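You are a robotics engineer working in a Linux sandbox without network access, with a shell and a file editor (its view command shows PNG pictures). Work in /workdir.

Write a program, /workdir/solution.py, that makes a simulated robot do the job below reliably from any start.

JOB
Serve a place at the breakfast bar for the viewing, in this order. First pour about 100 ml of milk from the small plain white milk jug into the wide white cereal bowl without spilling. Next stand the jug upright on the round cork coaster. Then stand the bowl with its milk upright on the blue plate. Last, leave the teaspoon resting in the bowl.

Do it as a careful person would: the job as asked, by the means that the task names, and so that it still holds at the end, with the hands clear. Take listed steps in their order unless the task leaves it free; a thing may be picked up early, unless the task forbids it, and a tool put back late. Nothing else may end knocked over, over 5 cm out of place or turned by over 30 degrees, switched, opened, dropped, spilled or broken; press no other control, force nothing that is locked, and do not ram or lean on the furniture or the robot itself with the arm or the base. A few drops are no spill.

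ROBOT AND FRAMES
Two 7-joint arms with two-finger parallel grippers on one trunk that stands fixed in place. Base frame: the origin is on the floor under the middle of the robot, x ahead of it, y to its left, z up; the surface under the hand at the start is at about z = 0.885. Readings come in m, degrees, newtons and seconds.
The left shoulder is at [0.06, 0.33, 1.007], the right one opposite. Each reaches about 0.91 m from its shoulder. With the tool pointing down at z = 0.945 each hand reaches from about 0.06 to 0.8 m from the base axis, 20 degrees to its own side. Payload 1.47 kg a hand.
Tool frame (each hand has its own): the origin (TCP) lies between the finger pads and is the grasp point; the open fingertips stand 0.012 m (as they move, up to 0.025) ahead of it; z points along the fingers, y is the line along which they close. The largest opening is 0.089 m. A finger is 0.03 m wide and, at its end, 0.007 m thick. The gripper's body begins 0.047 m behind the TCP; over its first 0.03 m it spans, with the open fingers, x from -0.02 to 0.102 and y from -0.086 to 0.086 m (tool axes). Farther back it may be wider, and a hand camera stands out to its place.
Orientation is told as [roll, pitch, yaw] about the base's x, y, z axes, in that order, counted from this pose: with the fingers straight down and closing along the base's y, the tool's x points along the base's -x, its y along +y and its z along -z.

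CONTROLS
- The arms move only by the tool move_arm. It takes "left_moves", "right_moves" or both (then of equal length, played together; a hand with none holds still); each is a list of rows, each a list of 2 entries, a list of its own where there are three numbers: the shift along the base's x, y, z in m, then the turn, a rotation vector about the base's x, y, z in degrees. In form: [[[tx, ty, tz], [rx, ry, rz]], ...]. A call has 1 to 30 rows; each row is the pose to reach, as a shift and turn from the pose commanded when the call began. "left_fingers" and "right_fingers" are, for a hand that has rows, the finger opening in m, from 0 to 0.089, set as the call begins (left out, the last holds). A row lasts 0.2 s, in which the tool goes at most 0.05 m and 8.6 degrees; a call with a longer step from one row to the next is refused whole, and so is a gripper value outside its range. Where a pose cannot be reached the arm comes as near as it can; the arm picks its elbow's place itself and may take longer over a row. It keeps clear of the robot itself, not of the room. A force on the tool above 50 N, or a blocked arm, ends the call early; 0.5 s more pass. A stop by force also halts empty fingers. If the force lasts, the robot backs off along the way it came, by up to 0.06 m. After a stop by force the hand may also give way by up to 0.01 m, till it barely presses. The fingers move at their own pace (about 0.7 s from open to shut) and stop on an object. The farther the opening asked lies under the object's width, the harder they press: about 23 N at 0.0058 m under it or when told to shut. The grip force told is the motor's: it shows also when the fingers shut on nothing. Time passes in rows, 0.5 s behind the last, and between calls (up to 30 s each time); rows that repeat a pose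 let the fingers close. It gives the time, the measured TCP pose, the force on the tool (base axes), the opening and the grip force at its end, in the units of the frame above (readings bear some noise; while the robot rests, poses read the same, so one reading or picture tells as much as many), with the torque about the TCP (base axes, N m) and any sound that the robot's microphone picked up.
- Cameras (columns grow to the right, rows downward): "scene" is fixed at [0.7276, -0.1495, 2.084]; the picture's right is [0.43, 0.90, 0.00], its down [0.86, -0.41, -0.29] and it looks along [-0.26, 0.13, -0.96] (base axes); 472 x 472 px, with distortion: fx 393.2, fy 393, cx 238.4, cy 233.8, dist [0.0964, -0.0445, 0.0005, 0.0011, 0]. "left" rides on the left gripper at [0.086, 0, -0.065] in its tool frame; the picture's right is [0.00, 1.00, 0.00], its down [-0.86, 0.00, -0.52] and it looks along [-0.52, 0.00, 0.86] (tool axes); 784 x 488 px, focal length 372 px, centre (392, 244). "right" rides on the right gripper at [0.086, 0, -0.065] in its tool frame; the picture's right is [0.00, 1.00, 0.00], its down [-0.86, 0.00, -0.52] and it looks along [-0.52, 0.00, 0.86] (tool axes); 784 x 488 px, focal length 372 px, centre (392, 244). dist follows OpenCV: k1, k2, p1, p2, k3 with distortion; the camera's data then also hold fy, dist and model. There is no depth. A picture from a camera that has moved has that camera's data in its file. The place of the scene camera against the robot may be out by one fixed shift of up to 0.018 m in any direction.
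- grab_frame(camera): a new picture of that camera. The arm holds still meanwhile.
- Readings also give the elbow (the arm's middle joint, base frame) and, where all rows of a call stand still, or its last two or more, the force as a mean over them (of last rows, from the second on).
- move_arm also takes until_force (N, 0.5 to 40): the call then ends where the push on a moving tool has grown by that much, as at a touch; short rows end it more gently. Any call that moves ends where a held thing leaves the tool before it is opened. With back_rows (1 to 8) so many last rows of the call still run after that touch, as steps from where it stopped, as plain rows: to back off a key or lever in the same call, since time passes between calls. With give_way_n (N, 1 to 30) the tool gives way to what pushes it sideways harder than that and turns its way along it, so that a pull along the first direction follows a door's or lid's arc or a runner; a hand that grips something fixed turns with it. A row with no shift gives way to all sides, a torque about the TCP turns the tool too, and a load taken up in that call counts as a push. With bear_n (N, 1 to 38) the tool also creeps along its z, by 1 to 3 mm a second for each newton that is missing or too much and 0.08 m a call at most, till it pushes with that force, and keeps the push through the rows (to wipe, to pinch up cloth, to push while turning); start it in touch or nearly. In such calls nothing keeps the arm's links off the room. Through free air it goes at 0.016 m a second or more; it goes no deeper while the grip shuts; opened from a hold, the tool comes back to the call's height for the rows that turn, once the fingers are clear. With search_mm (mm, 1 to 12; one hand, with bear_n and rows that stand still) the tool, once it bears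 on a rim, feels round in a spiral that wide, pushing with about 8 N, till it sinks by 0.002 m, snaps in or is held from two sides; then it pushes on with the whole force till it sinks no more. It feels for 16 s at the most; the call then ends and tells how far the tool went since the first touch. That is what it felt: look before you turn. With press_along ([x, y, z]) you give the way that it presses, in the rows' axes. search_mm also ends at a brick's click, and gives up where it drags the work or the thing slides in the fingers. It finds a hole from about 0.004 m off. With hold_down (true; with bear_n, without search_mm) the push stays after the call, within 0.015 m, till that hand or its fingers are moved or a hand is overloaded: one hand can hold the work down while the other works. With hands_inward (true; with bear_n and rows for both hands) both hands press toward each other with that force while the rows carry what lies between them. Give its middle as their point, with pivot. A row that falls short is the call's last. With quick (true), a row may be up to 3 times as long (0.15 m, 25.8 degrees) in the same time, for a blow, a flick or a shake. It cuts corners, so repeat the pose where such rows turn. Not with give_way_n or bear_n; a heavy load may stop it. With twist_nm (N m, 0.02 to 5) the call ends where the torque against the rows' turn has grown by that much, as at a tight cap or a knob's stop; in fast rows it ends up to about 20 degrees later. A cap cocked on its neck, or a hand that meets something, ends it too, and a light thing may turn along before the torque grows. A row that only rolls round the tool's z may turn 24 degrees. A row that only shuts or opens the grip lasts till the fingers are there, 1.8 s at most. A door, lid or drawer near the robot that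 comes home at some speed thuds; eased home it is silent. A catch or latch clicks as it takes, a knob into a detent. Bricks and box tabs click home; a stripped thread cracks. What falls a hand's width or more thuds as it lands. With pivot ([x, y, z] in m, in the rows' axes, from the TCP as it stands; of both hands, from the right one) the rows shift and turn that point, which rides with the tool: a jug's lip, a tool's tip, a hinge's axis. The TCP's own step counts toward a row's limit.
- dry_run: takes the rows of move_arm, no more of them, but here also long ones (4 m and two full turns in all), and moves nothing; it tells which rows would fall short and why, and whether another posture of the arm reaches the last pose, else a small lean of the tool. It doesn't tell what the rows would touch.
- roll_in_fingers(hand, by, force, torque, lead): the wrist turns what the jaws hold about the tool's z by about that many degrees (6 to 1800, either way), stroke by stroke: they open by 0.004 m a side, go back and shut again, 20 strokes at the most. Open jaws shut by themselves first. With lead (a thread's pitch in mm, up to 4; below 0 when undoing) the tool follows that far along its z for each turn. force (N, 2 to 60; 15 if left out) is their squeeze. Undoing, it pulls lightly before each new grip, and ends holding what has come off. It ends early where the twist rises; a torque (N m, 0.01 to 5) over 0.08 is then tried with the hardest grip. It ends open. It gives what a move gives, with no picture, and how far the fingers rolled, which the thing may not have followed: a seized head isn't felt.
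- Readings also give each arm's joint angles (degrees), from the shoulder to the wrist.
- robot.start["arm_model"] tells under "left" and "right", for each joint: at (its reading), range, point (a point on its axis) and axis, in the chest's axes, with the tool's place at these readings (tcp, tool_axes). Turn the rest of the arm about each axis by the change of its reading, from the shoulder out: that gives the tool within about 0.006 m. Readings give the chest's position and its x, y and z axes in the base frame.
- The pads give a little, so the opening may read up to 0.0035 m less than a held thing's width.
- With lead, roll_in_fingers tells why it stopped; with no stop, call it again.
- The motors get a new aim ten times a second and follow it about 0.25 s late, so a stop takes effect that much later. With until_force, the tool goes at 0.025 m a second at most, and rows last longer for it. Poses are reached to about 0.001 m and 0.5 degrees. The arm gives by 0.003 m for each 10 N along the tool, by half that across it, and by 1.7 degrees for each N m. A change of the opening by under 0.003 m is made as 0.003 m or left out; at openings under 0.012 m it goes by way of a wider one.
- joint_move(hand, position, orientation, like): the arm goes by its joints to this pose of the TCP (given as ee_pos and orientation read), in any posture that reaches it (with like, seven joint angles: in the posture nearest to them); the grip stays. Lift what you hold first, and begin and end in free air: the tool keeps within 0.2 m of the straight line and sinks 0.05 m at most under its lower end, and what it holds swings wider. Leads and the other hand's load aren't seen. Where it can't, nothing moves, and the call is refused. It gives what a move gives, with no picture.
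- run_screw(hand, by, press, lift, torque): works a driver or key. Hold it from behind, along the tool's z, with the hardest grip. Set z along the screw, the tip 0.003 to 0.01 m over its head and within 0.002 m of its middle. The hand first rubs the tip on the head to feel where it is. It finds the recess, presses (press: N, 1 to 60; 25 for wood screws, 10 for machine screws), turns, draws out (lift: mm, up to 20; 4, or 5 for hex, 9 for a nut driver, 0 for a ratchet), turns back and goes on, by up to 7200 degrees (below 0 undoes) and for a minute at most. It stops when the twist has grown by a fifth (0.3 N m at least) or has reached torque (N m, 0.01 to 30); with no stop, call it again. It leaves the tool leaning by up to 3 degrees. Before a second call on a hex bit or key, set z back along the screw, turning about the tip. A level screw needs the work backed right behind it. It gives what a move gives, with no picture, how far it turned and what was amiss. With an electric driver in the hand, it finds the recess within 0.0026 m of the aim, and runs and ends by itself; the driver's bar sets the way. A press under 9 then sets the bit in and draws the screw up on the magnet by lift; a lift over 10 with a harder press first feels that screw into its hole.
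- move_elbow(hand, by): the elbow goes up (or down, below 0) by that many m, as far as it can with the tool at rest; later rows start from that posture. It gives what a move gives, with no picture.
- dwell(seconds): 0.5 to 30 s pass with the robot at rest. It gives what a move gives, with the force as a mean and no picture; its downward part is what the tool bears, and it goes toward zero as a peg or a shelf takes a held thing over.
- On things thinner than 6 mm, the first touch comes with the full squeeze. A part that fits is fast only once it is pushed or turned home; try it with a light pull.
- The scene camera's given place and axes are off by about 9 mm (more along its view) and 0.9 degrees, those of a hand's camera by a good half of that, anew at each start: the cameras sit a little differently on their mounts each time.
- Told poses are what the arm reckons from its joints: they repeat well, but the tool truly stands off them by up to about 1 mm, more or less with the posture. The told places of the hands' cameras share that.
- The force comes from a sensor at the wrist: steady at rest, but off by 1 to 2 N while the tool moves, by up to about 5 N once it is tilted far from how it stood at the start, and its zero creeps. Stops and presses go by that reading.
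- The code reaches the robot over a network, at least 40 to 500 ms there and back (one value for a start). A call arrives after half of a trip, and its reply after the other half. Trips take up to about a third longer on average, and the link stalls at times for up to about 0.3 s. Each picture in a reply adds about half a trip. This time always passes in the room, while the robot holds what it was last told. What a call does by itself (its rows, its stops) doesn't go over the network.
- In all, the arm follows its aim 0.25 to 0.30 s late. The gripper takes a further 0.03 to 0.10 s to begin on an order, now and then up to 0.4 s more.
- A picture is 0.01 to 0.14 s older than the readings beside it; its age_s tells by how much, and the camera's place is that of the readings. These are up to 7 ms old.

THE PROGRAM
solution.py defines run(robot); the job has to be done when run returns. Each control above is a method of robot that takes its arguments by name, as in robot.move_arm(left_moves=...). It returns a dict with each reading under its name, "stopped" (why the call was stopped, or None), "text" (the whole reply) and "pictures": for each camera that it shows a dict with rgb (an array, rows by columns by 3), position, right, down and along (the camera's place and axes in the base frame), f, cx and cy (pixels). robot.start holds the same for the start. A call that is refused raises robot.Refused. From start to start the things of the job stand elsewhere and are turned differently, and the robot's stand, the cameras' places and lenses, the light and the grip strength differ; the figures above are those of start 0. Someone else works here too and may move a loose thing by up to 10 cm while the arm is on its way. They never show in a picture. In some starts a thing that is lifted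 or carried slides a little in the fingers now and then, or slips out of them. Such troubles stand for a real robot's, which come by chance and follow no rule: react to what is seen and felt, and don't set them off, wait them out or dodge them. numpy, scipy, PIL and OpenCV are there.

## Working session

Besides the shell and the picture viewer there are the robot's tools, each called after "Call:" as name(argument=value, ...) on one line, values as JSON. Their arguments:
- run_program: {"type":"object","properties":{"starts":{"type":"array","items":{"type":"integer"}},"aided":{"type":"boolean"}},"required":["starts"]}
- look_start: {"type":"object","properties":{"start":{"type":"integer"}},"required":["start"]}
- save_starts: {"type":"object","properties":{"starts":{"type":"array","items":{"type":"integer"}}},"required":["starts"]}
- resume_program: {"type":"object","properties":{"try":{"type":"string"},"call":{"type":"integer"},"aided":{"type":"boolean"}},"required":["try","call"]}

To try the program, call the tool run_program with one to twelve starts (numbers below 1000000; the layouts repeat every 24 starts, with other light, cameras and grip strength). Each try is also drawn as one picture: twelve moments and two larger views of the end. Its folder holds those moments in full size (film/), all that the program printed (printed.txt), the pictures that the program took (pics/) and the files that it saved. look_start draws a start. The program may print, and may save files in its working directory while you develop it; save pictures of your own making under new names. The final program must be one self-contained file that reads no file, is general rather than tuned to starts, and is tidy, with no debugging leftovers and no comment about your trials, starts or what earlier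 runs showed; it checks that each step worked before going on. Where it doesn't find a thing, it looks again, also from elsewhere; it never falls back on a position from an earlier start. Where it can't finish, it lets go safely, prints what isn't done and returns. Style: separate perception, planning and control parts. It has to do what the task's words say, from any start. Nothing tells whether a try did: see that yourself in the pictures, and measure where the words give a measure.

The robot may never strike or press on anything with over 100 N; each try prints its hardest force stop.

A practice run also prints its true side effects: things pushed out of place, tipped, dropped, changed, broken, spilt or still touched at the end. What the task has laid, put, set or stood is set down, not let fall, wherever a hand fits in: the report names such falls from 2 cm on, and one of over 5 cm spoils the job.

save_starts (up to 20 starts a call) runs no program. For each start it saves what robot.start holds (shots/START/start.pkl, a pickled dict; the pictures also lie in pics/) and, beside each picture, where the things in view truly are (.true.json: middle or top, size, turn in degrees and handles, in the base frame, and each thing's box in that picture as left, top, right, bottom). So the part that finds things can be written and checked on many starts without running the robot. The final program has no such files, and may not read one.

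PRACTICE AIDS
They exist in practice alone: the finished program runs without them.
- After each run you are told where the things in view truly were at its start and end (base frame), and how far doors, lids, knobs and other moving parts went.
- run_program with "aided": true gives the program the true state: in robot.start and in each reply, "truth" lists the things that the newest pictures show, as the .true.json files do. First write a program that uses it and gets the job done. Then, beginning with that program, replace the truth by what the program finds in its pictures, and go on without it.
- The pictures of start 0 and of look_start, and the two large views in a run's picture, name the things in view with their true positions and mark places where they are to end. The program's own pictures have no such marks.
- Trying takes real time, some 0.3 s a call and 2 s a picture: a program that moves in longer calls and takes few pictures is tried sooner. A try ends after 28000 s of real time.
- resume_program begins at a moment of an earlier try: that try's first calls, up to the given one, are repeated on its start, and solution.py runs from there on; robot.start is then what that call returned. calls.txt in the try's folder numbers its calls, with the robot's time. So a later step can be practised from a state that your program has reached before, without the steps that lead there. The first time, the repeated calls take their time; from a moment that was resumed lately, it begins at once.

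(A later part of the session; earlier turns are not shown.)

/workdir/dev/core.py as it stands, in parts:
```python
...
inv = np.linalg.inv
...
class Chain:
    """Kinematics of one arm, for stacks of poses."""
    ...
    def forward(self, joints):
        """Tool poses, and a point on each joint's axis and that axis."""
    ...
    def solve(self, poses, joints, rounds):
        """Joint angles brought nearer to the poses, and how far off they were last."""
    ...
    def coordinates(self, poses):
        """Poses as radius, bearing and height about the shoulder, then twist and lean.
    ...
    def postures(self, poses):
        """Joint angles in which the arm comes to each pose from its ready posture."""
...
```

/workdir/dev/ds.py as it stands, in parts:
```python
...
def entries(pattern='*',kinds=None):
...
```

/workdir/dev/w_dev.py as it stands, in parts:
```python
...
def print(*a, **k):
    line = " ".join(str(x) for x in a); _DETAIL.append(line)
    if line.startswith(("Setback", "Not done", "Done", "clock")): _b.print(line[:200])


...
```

Call:
run_program(starts=[1,5,6,7], aided=true)

```text
start 1: the program ran to its end; ended at 324 s after 148 calls; force stops 0; side effects: none; picture: runs/028_start1/film.png
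truly, at the start (base frame, m): milk jug middle [0.828, 0.052, 0.935], turned 163.0 degrees; cereal bowl middle [0.493, -0.233, 0.919], turned -105.0 degrees; coaster middle [0.698, -0.133, 0.888], turned 100.0 degrees; side plate middle [0.35, 0.165, 0.903], turned -90.0 degrees; teaspoon middle [0.209, 0.582, 0.892], turned 75.0 degrees; dinner plate middle [0.35, 0.165, 0.899], turned -90.0 degrees; round place mat middle [0.35, 0.165, 0.886], turned -90.0 degrees
truly, at the end (base frame, m): milk jug middle [0.697, -0.12, 0.941], turned 88.0 degrees; cereal bowl middle [0.352, 0.165, 0.932], turned -60.0 degrees; coaster middle [0.698, -0.133, 0.888], turned 100.0 degrees; side plate middle [0.35, 0.165, 0.903], turned -90.0 degrees; teaspoon middle [0.38, 0.183, 0.946], turned -151.0 degrees
truly, parts that move: tap lever turns from 0 (shut) to 50 (open) degrees: 0 at the start, 0 to 0 on the way, 0 at the end
Setback: the right arm can't reach [ 0.73 -0.08  0.97]
Done, with about 94 ml of milk in the bowl
held@9:turn5 ml0/0.12 w39 ml0/0.37 w81 ml88/0.41 w25 ml94/0.43 close-bowl@22:0.53 streak0.24
clock 323.6 calls 148 pics 30 cpu 40

start 5: the program ran to its end; ended at 188 s after 67 calls; force stops 0; side effects: milk jug is still touched; picture: runs/028_start5/film.png
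truly, at the start (base frame, m): milk jug middle [0.755, -0.033, 0.935], turned 123.0 degrees; cereal bowl middle [0.43, -0.267, 0.919], turned 140.0 degrees; coaster middle [0.783, -0.204, 0.888], turned 155.0 degrees; side plate middle [0.45, 0.015, 0.903], turned -90.0 degrees; teaspoon middle [0.384, 0.366, 0.892], turned -92.0 degrees; dinner plate middle [0.45, 0.015, 0.899], turned -90.0 degrees; round place mat middle [0.45, 0.015, 0.886], turned -90.0 degrees
truly, at the end (base frame, m): milk jug middle [0.142, -0.105, 1.042], turned 63.0 degrees; cereal bowl middle [0.43, -0.267, 0.919], turned 140.0 degrees; coaster middle [0.783, -0.204, 0.888], turned 155.0 degrees; side plate middle [0.45, 0.015, 0.903], turned -90.0 degrees; teaspoon middle [0.384, 0.366, 0.892], turned -92.0 degrees; dinner plate middle [0.45, 0.015, 0.899], turned -90.0 degrees; round place mat middle [0.45, 0.015, 0.886], turned -90.0 degrees
Setback: the left arm can't reach [0.22 0.   1.06]
Setback: no way to handle the jug
Setback: no way to handle the jug
Setback: no way to handle the jug
Setback: no way to handle the jug
Setback: no way to handle the jug
Setback: no way to handle the jug
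Setback: no place to put the jug down
Setback: no place to put the jug down
Setback: no place to put the jug down
Setback: no place to put the jug down
Setback: no place to put the jug down
Setback: no place to put the jug down
Not done: take the hands clear
Not done: stand the jug on the coaster
Not done: stand the bowl on the plate
Not done: leave the spoon in the bowl
held@9:turn18 ml0/0.10 w21 held@10:turn4 ml0/0.29 w75 held@11:turn5 ml0/0.30
clock 187.9 calls 67 pics 11 cpu 68

start 6: the program ran to its end; ended at 339 s after 164 calls; force stops 0; side effects: milk jug is still touched; picture: runs/028_start6/film.png
truly, at the start (base frame, m): milk jug middle [0.911, 0.14, 0.935], turned 41.0 degrees; cereal bowl middle [0.404, -0.247, 0.919], turned -65.0 degrees; coaster middle [0.882, -0.043, 0.888], turned -86.0 degrees; side plate middle [0.5, 0.115, 0.903], turned -90.0 degrees; teaspoon middle [0.528, 0.582, 0.892], turned -20.0 degrees; dinner plate middle [0.5, 0.115, 0.899], turned -90.0 degrees; round place mat middle [0.5, 0.115, 0.886], turned -90.0 degrees
truly, at the end (base frame, m): milk jug middle [0.719, -0.142, 0.986], turned -60.0 degrees; cereal bowl middle [0.369, -0.243, 0.919], turned -48.0 degrees; coaster middle [0.882, -0.043, 0.888], turned -86.0 degrees; side plate middle [0.5, 0.115, 0.903], turned -90.0 degrees; teaspoon middle [0.528, 0.582, 0.892], turned -20.0 degrees; dinner plate middle [0.5, 0.115, 0.899], turned -90.0 degrees; round place mat middle [0.5, 0.115, 0.886], turned -90.0 degrees
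Setback: stopped in row 4 (left hand): the held thing left the tool; the commanded pose is now the measured one
Setback: the right arm can't reach [ 0.86 -0.1   0.97]
Setback: stopped in row 3 (right hand): the arm was blocked (forearm on something outside); the commanded pose is now the measured one
Setback: stopped in row 3 (right hand): the arm was blocked; the commanded pose is now the measured one
Setback: stopped in row 5 (right hand): the arm was blocked; the commanded pose is now the measured one
Setback: stopped in row 14 (right hand): the arm was blocked; the commanded pose is now the measured one
Setback: stopped in row 5 (right hand): the arm was blocked; the commanded pose is now the measured one
Setback: stopped in row 4 (right hand): the arm was blocked; the commanded pose is now the measured one
Setback: stopped in row 4 (right hand): the arm was blocked (forearm on something outside); the commanded pose is now the measured one
Setback: stopped in row 5 (right hand): the arm was blocked (forearm on something outside); the commanded pose is now the measured one
Setback: stopped in row 4 (right hand): the arm was blocked (forearm on something outside); the commanded pose is now the measured one
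Setback: stopped in row 4 (right hand): the arm was blocked (forearm on something outside); the commanded pose is now the measured one
Setback: stopped in row 3 (right hand): the arm was blocked (forearm on something outside); the commanded pose is now the measured one
Not done: take the hands clear
Not done: stand the jug on the coaster
Not done: stand the bowl on the plate
Not done: leave the spoon in the bowl
jug@9:moved30 held@14:turn27 jug@15:moved23 held@20:turn9 ml0/0.14 w75 ml21/0.46 w76 ml92/0.46 w-23 ml98/0.48 held@28:turn6
clock 339.0 calls 164 pics 28 cpu 67

start 7: the program ran to its end; ended at 263 s after 133 calls; force stops 0; side effects: none; picture: runs/028_start7/film.png
truly, at the start (base frame, m): milk jug middle [0.877, 0.027, 0.935], turned -84.0 degrees; cereal bowl middle [0.205, 0.004, 0.919], turned 56.0 degrees; coaster middle [0.589, -0.309, 0.888], turned 32.0 degrees; side plate middle [0.576, 0.223, 0.903], turned -135.0 degrees; teaspoon middle [0.785, 0.376, 0.892], turned -5.0 degrees; dinner plate middle [0.576, 0.223, 0.899], turned -135.0 degrees; round place mat middle [0.576, 0.223, 0.886], turned -135.0 degrees
truly, at the end (base frame, m): milk jug middle [0.593, -0.331, 0.941], turned -45.0 degrees; cereal bowl middle [0.578, 0.222, 0.932], turned 99.0 degrees; coaster middle [0.589, -0.309, 0.888], turned 32.0 degrees; side plate middle [0.576, 0.223, 0.903], turned -135.0 degrees; teaspoon middle [0.547, 0.23, 0.946], turned -15.0 degrees
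truly, parts that move: tap lever turns from 0 (shut) to 50 (open) degrees: 0 at the start, 0 to 0 on the way, 0 at the end
Setback: the right arm can't reach [ 0.43 -0.63  1.05]
Done, with about 100 ml of milk in the bowl
gap-jug15.7>14.8 held@9:turn10 ml0/0.06 w2 ml0/0.37 gap-jug14.8>14.3 w118 ml100/0.40 streak0.28
clock 262.6 calls 133 pics 28 cpu 37
```

```bash
cd /workdir/dev; cat > t_j.py <<'E'
from ds import *
run=sys.argv[1]; s=int(run.split('start')[1])
d=pickle.load(open(f'../shots/{s%24}/start.pkl','rb')); C={h:Chain(d,h) for h in('left','right')}
lo,hi=map(int,sys.argv[2:4])
for e in entries(run,['move','swing']):
    if not lo<=e['call']<=hi: continue
    c=C[e['hand']]; b=np.array(e['b']); co=c.coordinates(e['p1'][None])[0]; z=e['p1'][:3,2]
    if e['kind']=='swing': sim=e['like']
    else:
        if np.abs(b-e['a']).max()<4: continue
        j=np.radians(e['a'])[None]; off=c.forward(j)[0][0]@inv(e['p0'])
        for p in e['poses']: j,m=c.solve((off@p)[None],j,3)
        sim=np.degrees(j[0])
    st=np.degrees(c.postures(e['p1'][None])[0][0]); P=c.forward(np.radians(b)[None])[1][0]
    print(e['call'],e['kind'][0],e['hand'][0],f"r{co[0]:.2f} a{co[1]:4.0f} tw{co[3]:4.0f} p{-np.degrees(np.arcsin(z[2])):3.0f} el z{P[3,2]:.2f}",'real',b.round().astype(int),'d',(sim-b).round().astype(int),'static',st.round().astype(int)[[2,4,5,6]])
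E
python3 t_j.py 028_start6 35 135; python3 t_j.py 028_start5 0 70
```

```text
36 m l r0.82 a -17 tw  32 p 33 el z1.17 real [ 30  47 -14  64 -47  32  71] d [0 0 0 0 0 0 0] static [-20 -41  30  69]
39 m l r0.84 a -17 tw  32 p 33 el z1.13 real [ 27  55 -12  52 -44  34  68] d [ 0  0  0  1 -1 -1  0] static [-20 -35  32  65]
41 m l r0.86 a -16 tw  31 p 33 el z1.09 real [ 24  64 -11  40 -41  36  64] d [ 0  0  0 -1  0  1  0] static [-21 -30  34  60]
46 m l r0.73 a -19 tw -61 p 33 el z1.07 real [-34  76  87  71 -30  54 -58] d [0 0 0 0 0 0 0] static [  7  57  64 -98]
49 m l r0.73 a -20 tw -58 p 58 el z1.10 real [ -1  69  70  22 -35  89 -54] d [-2 -1  2  4 -1 -2  1] static [  9  23  86 -66]
50 m l r0.73 a -20 tw -57 p 59 el z1.10 real [ -8  67  69  36 -33  82 -52] d [ 18   8   1 -33  -7  12  -8] static [  9  23  80 -68]
52 m l r0.72 a -18 tw -59 p 58 el z1.11 real [  7  60   2  22  29  91 -66] d [-11   5  63   1 -58   0  11] static [  8  24  88 -67]
53 m l r0.65 a -16 tw -61 p 58 el z1.23 real [  1  32   8  58  27  83 -71] d [  3  42  -6 -62   6  32  15] static [  3  30  84 -73]
54 m l r0.62 a -16 tw -60 p 58 el z1.25 real [ -1  26   8  61  27  87 -70] d [0 0 0 0 0 0 0] static [  0  31  88 -72]
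55 s l r0.35 a  87 tw   3 p 80 el z1.30 real [-84 -24  -2  95  -2  98   4] d [-3  0  2  0  1  0 -1] static [ 0  0 98  3]
56 s r r0.68 a  25 tw   5 p 24 el z1.29 real [  5  10  28 108  52  -5 -55] d [ 4  0 -4  0  2  0 -2] static [ 23  56  -4 -58]
58 m r r0.68 a  25 tw   5 p 24 el z1.21 real [-25  42  70 116  40 -36 -68] d [-1  2  2 -1  1 -1 -3] static [ 50  22 -30 -40]
61 m r r0.68 a  25 tw   5 p 24 el z1.29 real [ 10  10  23 108  55  -5 -58] d [0 0 0 0 0 0 0] static [ 26  53  -6 -55]
62 s r r0.68 a  27 tw   2 p 24 el z1.29 real [ 12   8  20 114  21  -8 -22] d [0 0 0 0 0 0 0] static [ 20  21  -8 -22]
64 m r r0.68 a  27 tw   2 p 24 el z1.26 real [  2  24  32 122  13 -30 -22] d [-1  0  2  0  2  0 -2] static [ 26   9 -29 -16]
66 m r r0.74 a  28 tw   2 p 24 el z1.21 real [ 10  36  25 106  16 -27 -27] d [ 0  0  0  0  0  0 -1] static [ 13   5 -27 -11]
70 m r r0.77 a  28 tw   2 p 24 el z1.19 real [ 14  42  22  98  16 -25 -28] d [0 0 0 0 0 0 0] static [  9   2 -25  -8]
72 m r r0.80 a  28 tw   2 p 24 el z1.17 real [ 16  47  20  90  17 -23 -28] d [0 0 0 0 0 0 0] static [ 10   3 -22  -9]
77 m r r0.70 a   3 tw  37 p 24 el z1.12 real [-64  65  75 108 -24   4 -47] d [ 0  1  0  0 -2  1  2] static [   5   94   40 -119]
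78 m r r0.50 a -12 tw  65 p 24 el z1.06 real [-113   79   92  131  -23   38  -66] d [ 0  0  0  0 -1  0  0] static [ -43   76   79 -131]
79 m r r0.27 a -13 tw  73 p 24 el z1.01 real [-156   93  113  155  -12   69  -65] d [0 0 0 0 0 0 0] static [-56  21  72 -96]
82 m r r0.47 a   0 tw  58 p 16 el z1.07 real [-108   80  100  138  -13   35  -64] d [0 0 0 0 0 0 0] static [ -59   74   75 -122]
85 m r r0.47 a   1 tw  72 p 16 el z1.06 real [-110   81  102  142  -21   28  -74] d [0 0 0 0 0 0 0] static [ -70   50   39 -125]
87 m r r0.44 a   3 tw  96 p 11 el z1.04 real [-116   85  102  154  -38   15  -92] d [ 0  0  0  0  0  0 -1] static [ -73  -11   11 -112]
89 m r r0.47 a   1 tw  58 p 16 el z1.07 real [-108   80  100  138  -13   34  -64] d [0 0 0 0 0 0 1] static [ -60   74   74 -122]
92 m r r0.27 a -24 tw  82 p 16 el z1.00 real [-156   95  106  147   -9   76  -68] d [ 0 -1  0  0  0  0 -1] static [ -66   28   84 -107]
95 m r r0.47 a   1 tw  56 p 14 el z1.06 real [-107   81   99  137  -12   35  -63] d [0 0 0 0 0 0 0] static [ -58   76   79 -122]
98 m r r0.44 a   3 tw  96 p 10 el z1.03 real [-115   88  101  153  -37   18  -92] d [ 0 -1  0  0  0  0  0] static [ -74   -7   14 -114]
100 m r r0.42 a   5 tw 107 p  7 el z1.02 real [-118   89  101  158  -45   13 -100] d [0 0 0 0 0 0 0] static [ -77  -32   10 -109]
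102 m r r0.47 a   1 tw  56 p 15 el z1.06 real [-108   81   99  138  -13   34  -63] d [0 1 0 0 0 0 1] static [ -59   76   78 -122]
105 m r r0.27 a -27 tw  84 p 14 el z1.00 real [-155   94  105  144   -8   78  -68] d [0 0 0 0 0 0 0] static [ -69   31   89 -110]
108 m r r0.47 a   0 tw  55 p 15 el z1.06 real [-108   80   99  137  -12   35  -62] d [ 0  0  0  0  1  0 -1] static [ -57   76   78 -120]
111 m r r0.42 a   5 tw 106 p  8 el z1.03 real [-118   87  102  158  -43   12  -99] d [ 0  0  0  0 -1  0  0] static [ -76  -30   10 -109]
115 m r r0.47 a   1 tw  55 p 15 el z1.07 real [-108   80   99  137  -11   35  -63] d [0 0 0 0 0 0 0] static [ -57   76   78 -120]
118 m r r0.27 a -26 tw  82 p 15 el z1.00 real [-155   94  106  144   -8   77  -66] d [ 0 -1  0  0  0  0 -1] static [ -68   31   88 -109]
121 m r r0.46 a   3 tw  15 p 14 el z1.20 real [-116   52  111  165   -5  -27  -39] d [ 0  0  0  0  0 -1  0] static [-63  28 -29 -70]
122 m r r0.64 a  32 tw -51 p 13 el z1.17 real [ 29  48  41  82  67 -84 -56] d [-4  3  8 -1 -5 -4 -3] static [  22 -100   63  129]
127 m r r0.62 a  13 tw  13 p 15 el z1.24 real [-59  33  66 130 -34 -31  -1] d [ 0  0 -1  0 -1  0  1] static [ -24  127   31 -129]
130 m r r0.88 a  15 tw  10 p 12 el z1.02 real [-12  84  66  51 -33  -3 -27] d [0 0 0 0 0 0 0] static [ 59  40  -2 -89]
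1 s r r0.35 a -87 tw  -3 p 80 el z1.30 real [-84 -23  -2  95  -2  98   5] d [-3  0  2  0  1  0 -1] static [ 0  0 98  3]
2 s l r0.56 a -15 tw  15 p 54 el z1.30 real [ 17   0   3  73 -12  73  20] d [0 0 0 0 0 0 0] static [  3 -12  73  20]
4 s l r0.26 a  -6 tw   6 p 69 el z1.27 real [  5 -38   2  94  -1 103   6] d [ 0  0  0 -1  0  0  0] static [  2  -2 103   6]
6 s l r0.35 a  87 tw   3 p 80 el z1.30 real [-84 -23  -2  95  -1  98   4] d [-3  0  2  0  1  0 -1] static [ 0  0 98  3]
7 s r r0.56 a  16 tw -16 p 54 el z1.30 real [ 10   0  11  73 -12  73  20] d [ 8  0 -8  0  0  0  0] static [  3 -12  73  20]
9 s r r0.26 a   7 tw  -7 p 69 el z1.27 real [  6 -38   2  93  -2 103   7] d [0 0 0 0 0 0 0] static [  2  -2 103   7]
11 s r r0.35 a -87 tw  -3 p 80 el z1.30 real [-84 -24  -2  95  -2  98   4] d [-3  0  2  0  1  0 -1] static [ 1 -1 98  3]
12 s l r0.69 a -35 tw  69 p 24 el z1.21 real [ 51  37   4  60 -69  86  96] d [ 0  0 -1  0  0  0  0] static [  3 -68  86  96]
14 m l r0.69 a -35 tw  69 p 24 el z1.20 real [ 51  39   3  75 -70  78 112] d [0 0 1 0 0 1 0] static [  2 -70  78 112]
16 m l r0.71 a -30 tw  63 p 24 el z1.19 real [ 46  43   0  75 -73  71 112] d [0 0 0 1 0 0 0] static [ -3 -71  69 111]
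27 m l r0.51 a -39 tw  41 p 24 el z1.30 real [ 50  -8   6 139 -91  49 125] d [ 1  0 -1  0  0  0 -1] static [ 54 -86  40 125]
28 m l r0.54 a -62 tw  17 p 24 el z1.30 real [  55  -11    7  133 -117   16  126] d [ 1  0 -1  0  0  1  0] static [ 69 -50 -27  83]
31 m l r0.68 a -46 tw   4 p  7 el z1.26 real [ -13   28   64  112 -175   29  157] d [ 31 -12 -34   0   0  -1  18] static [ 15  -2 -51   0]
34 m l r0.68 a -46 tw -14 p  7 el z1.27 real [ -11   24   62  111 -169   27  135] d [ 5 -3 -6  0 -1 -1  5] static [-53 -12 -50  20]
36 m l r0.68 a -49 tw -41 p  6 el z1.28 real [   3   17   50  111 -156   31   98] d [ 0  0 -1  0  0  0  0] static [   7 -159   27  112]
38 m l r0.68 a -46 tw   3 p  7 el z1.23 real [ -21   37   73  112 -171   29  142] d [ 3 -5 -4  0 -2 -1  8] static [ 22  -2 -51  -4]
41 m l r0.41 a -64 tw  22 p  7 el z1.21 real [ -72   55  145  170 -132   54  124] d [-3 -2  3  0  0 -2  2] static [ 66  10 -44  46]
44 m l r0.68 a -46 tw   4 p  4 el z1.21 real [ -24   44   77  114 -176   32  142] d [ 1 -2 -1  0  0  0  4] static [ -34  169   35 -155]
47 m l r0.68 a -49 tw -41 p  7 el z1.27 real [  -7   21   61  111 -160   29  100] d [ 2 -1 -2  0  0  0  1] static [  11 -167   25  121]
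49 m l r0.68 a -51 tw -54 p  6 el z1.28 real [   0   17   56  111 -154   31   82] d [0 0 0 0 0 0 0] static [   5 -158   25   98]
51 m l r0.68 a -46 tw   4 p  4 el z1.21 real [ -24   45   78  113 -175   32  141] d [ 0  1  0  0  0  0 -1] static [ -33  169   35 -155]
56 m l r0.40 a -75 tw  49 p  4 el z1.27 real [ -34   35  147  160 -106   93  136] d [-1  0  1  0  0  0  0] static [ 70 -19   4  97]
```

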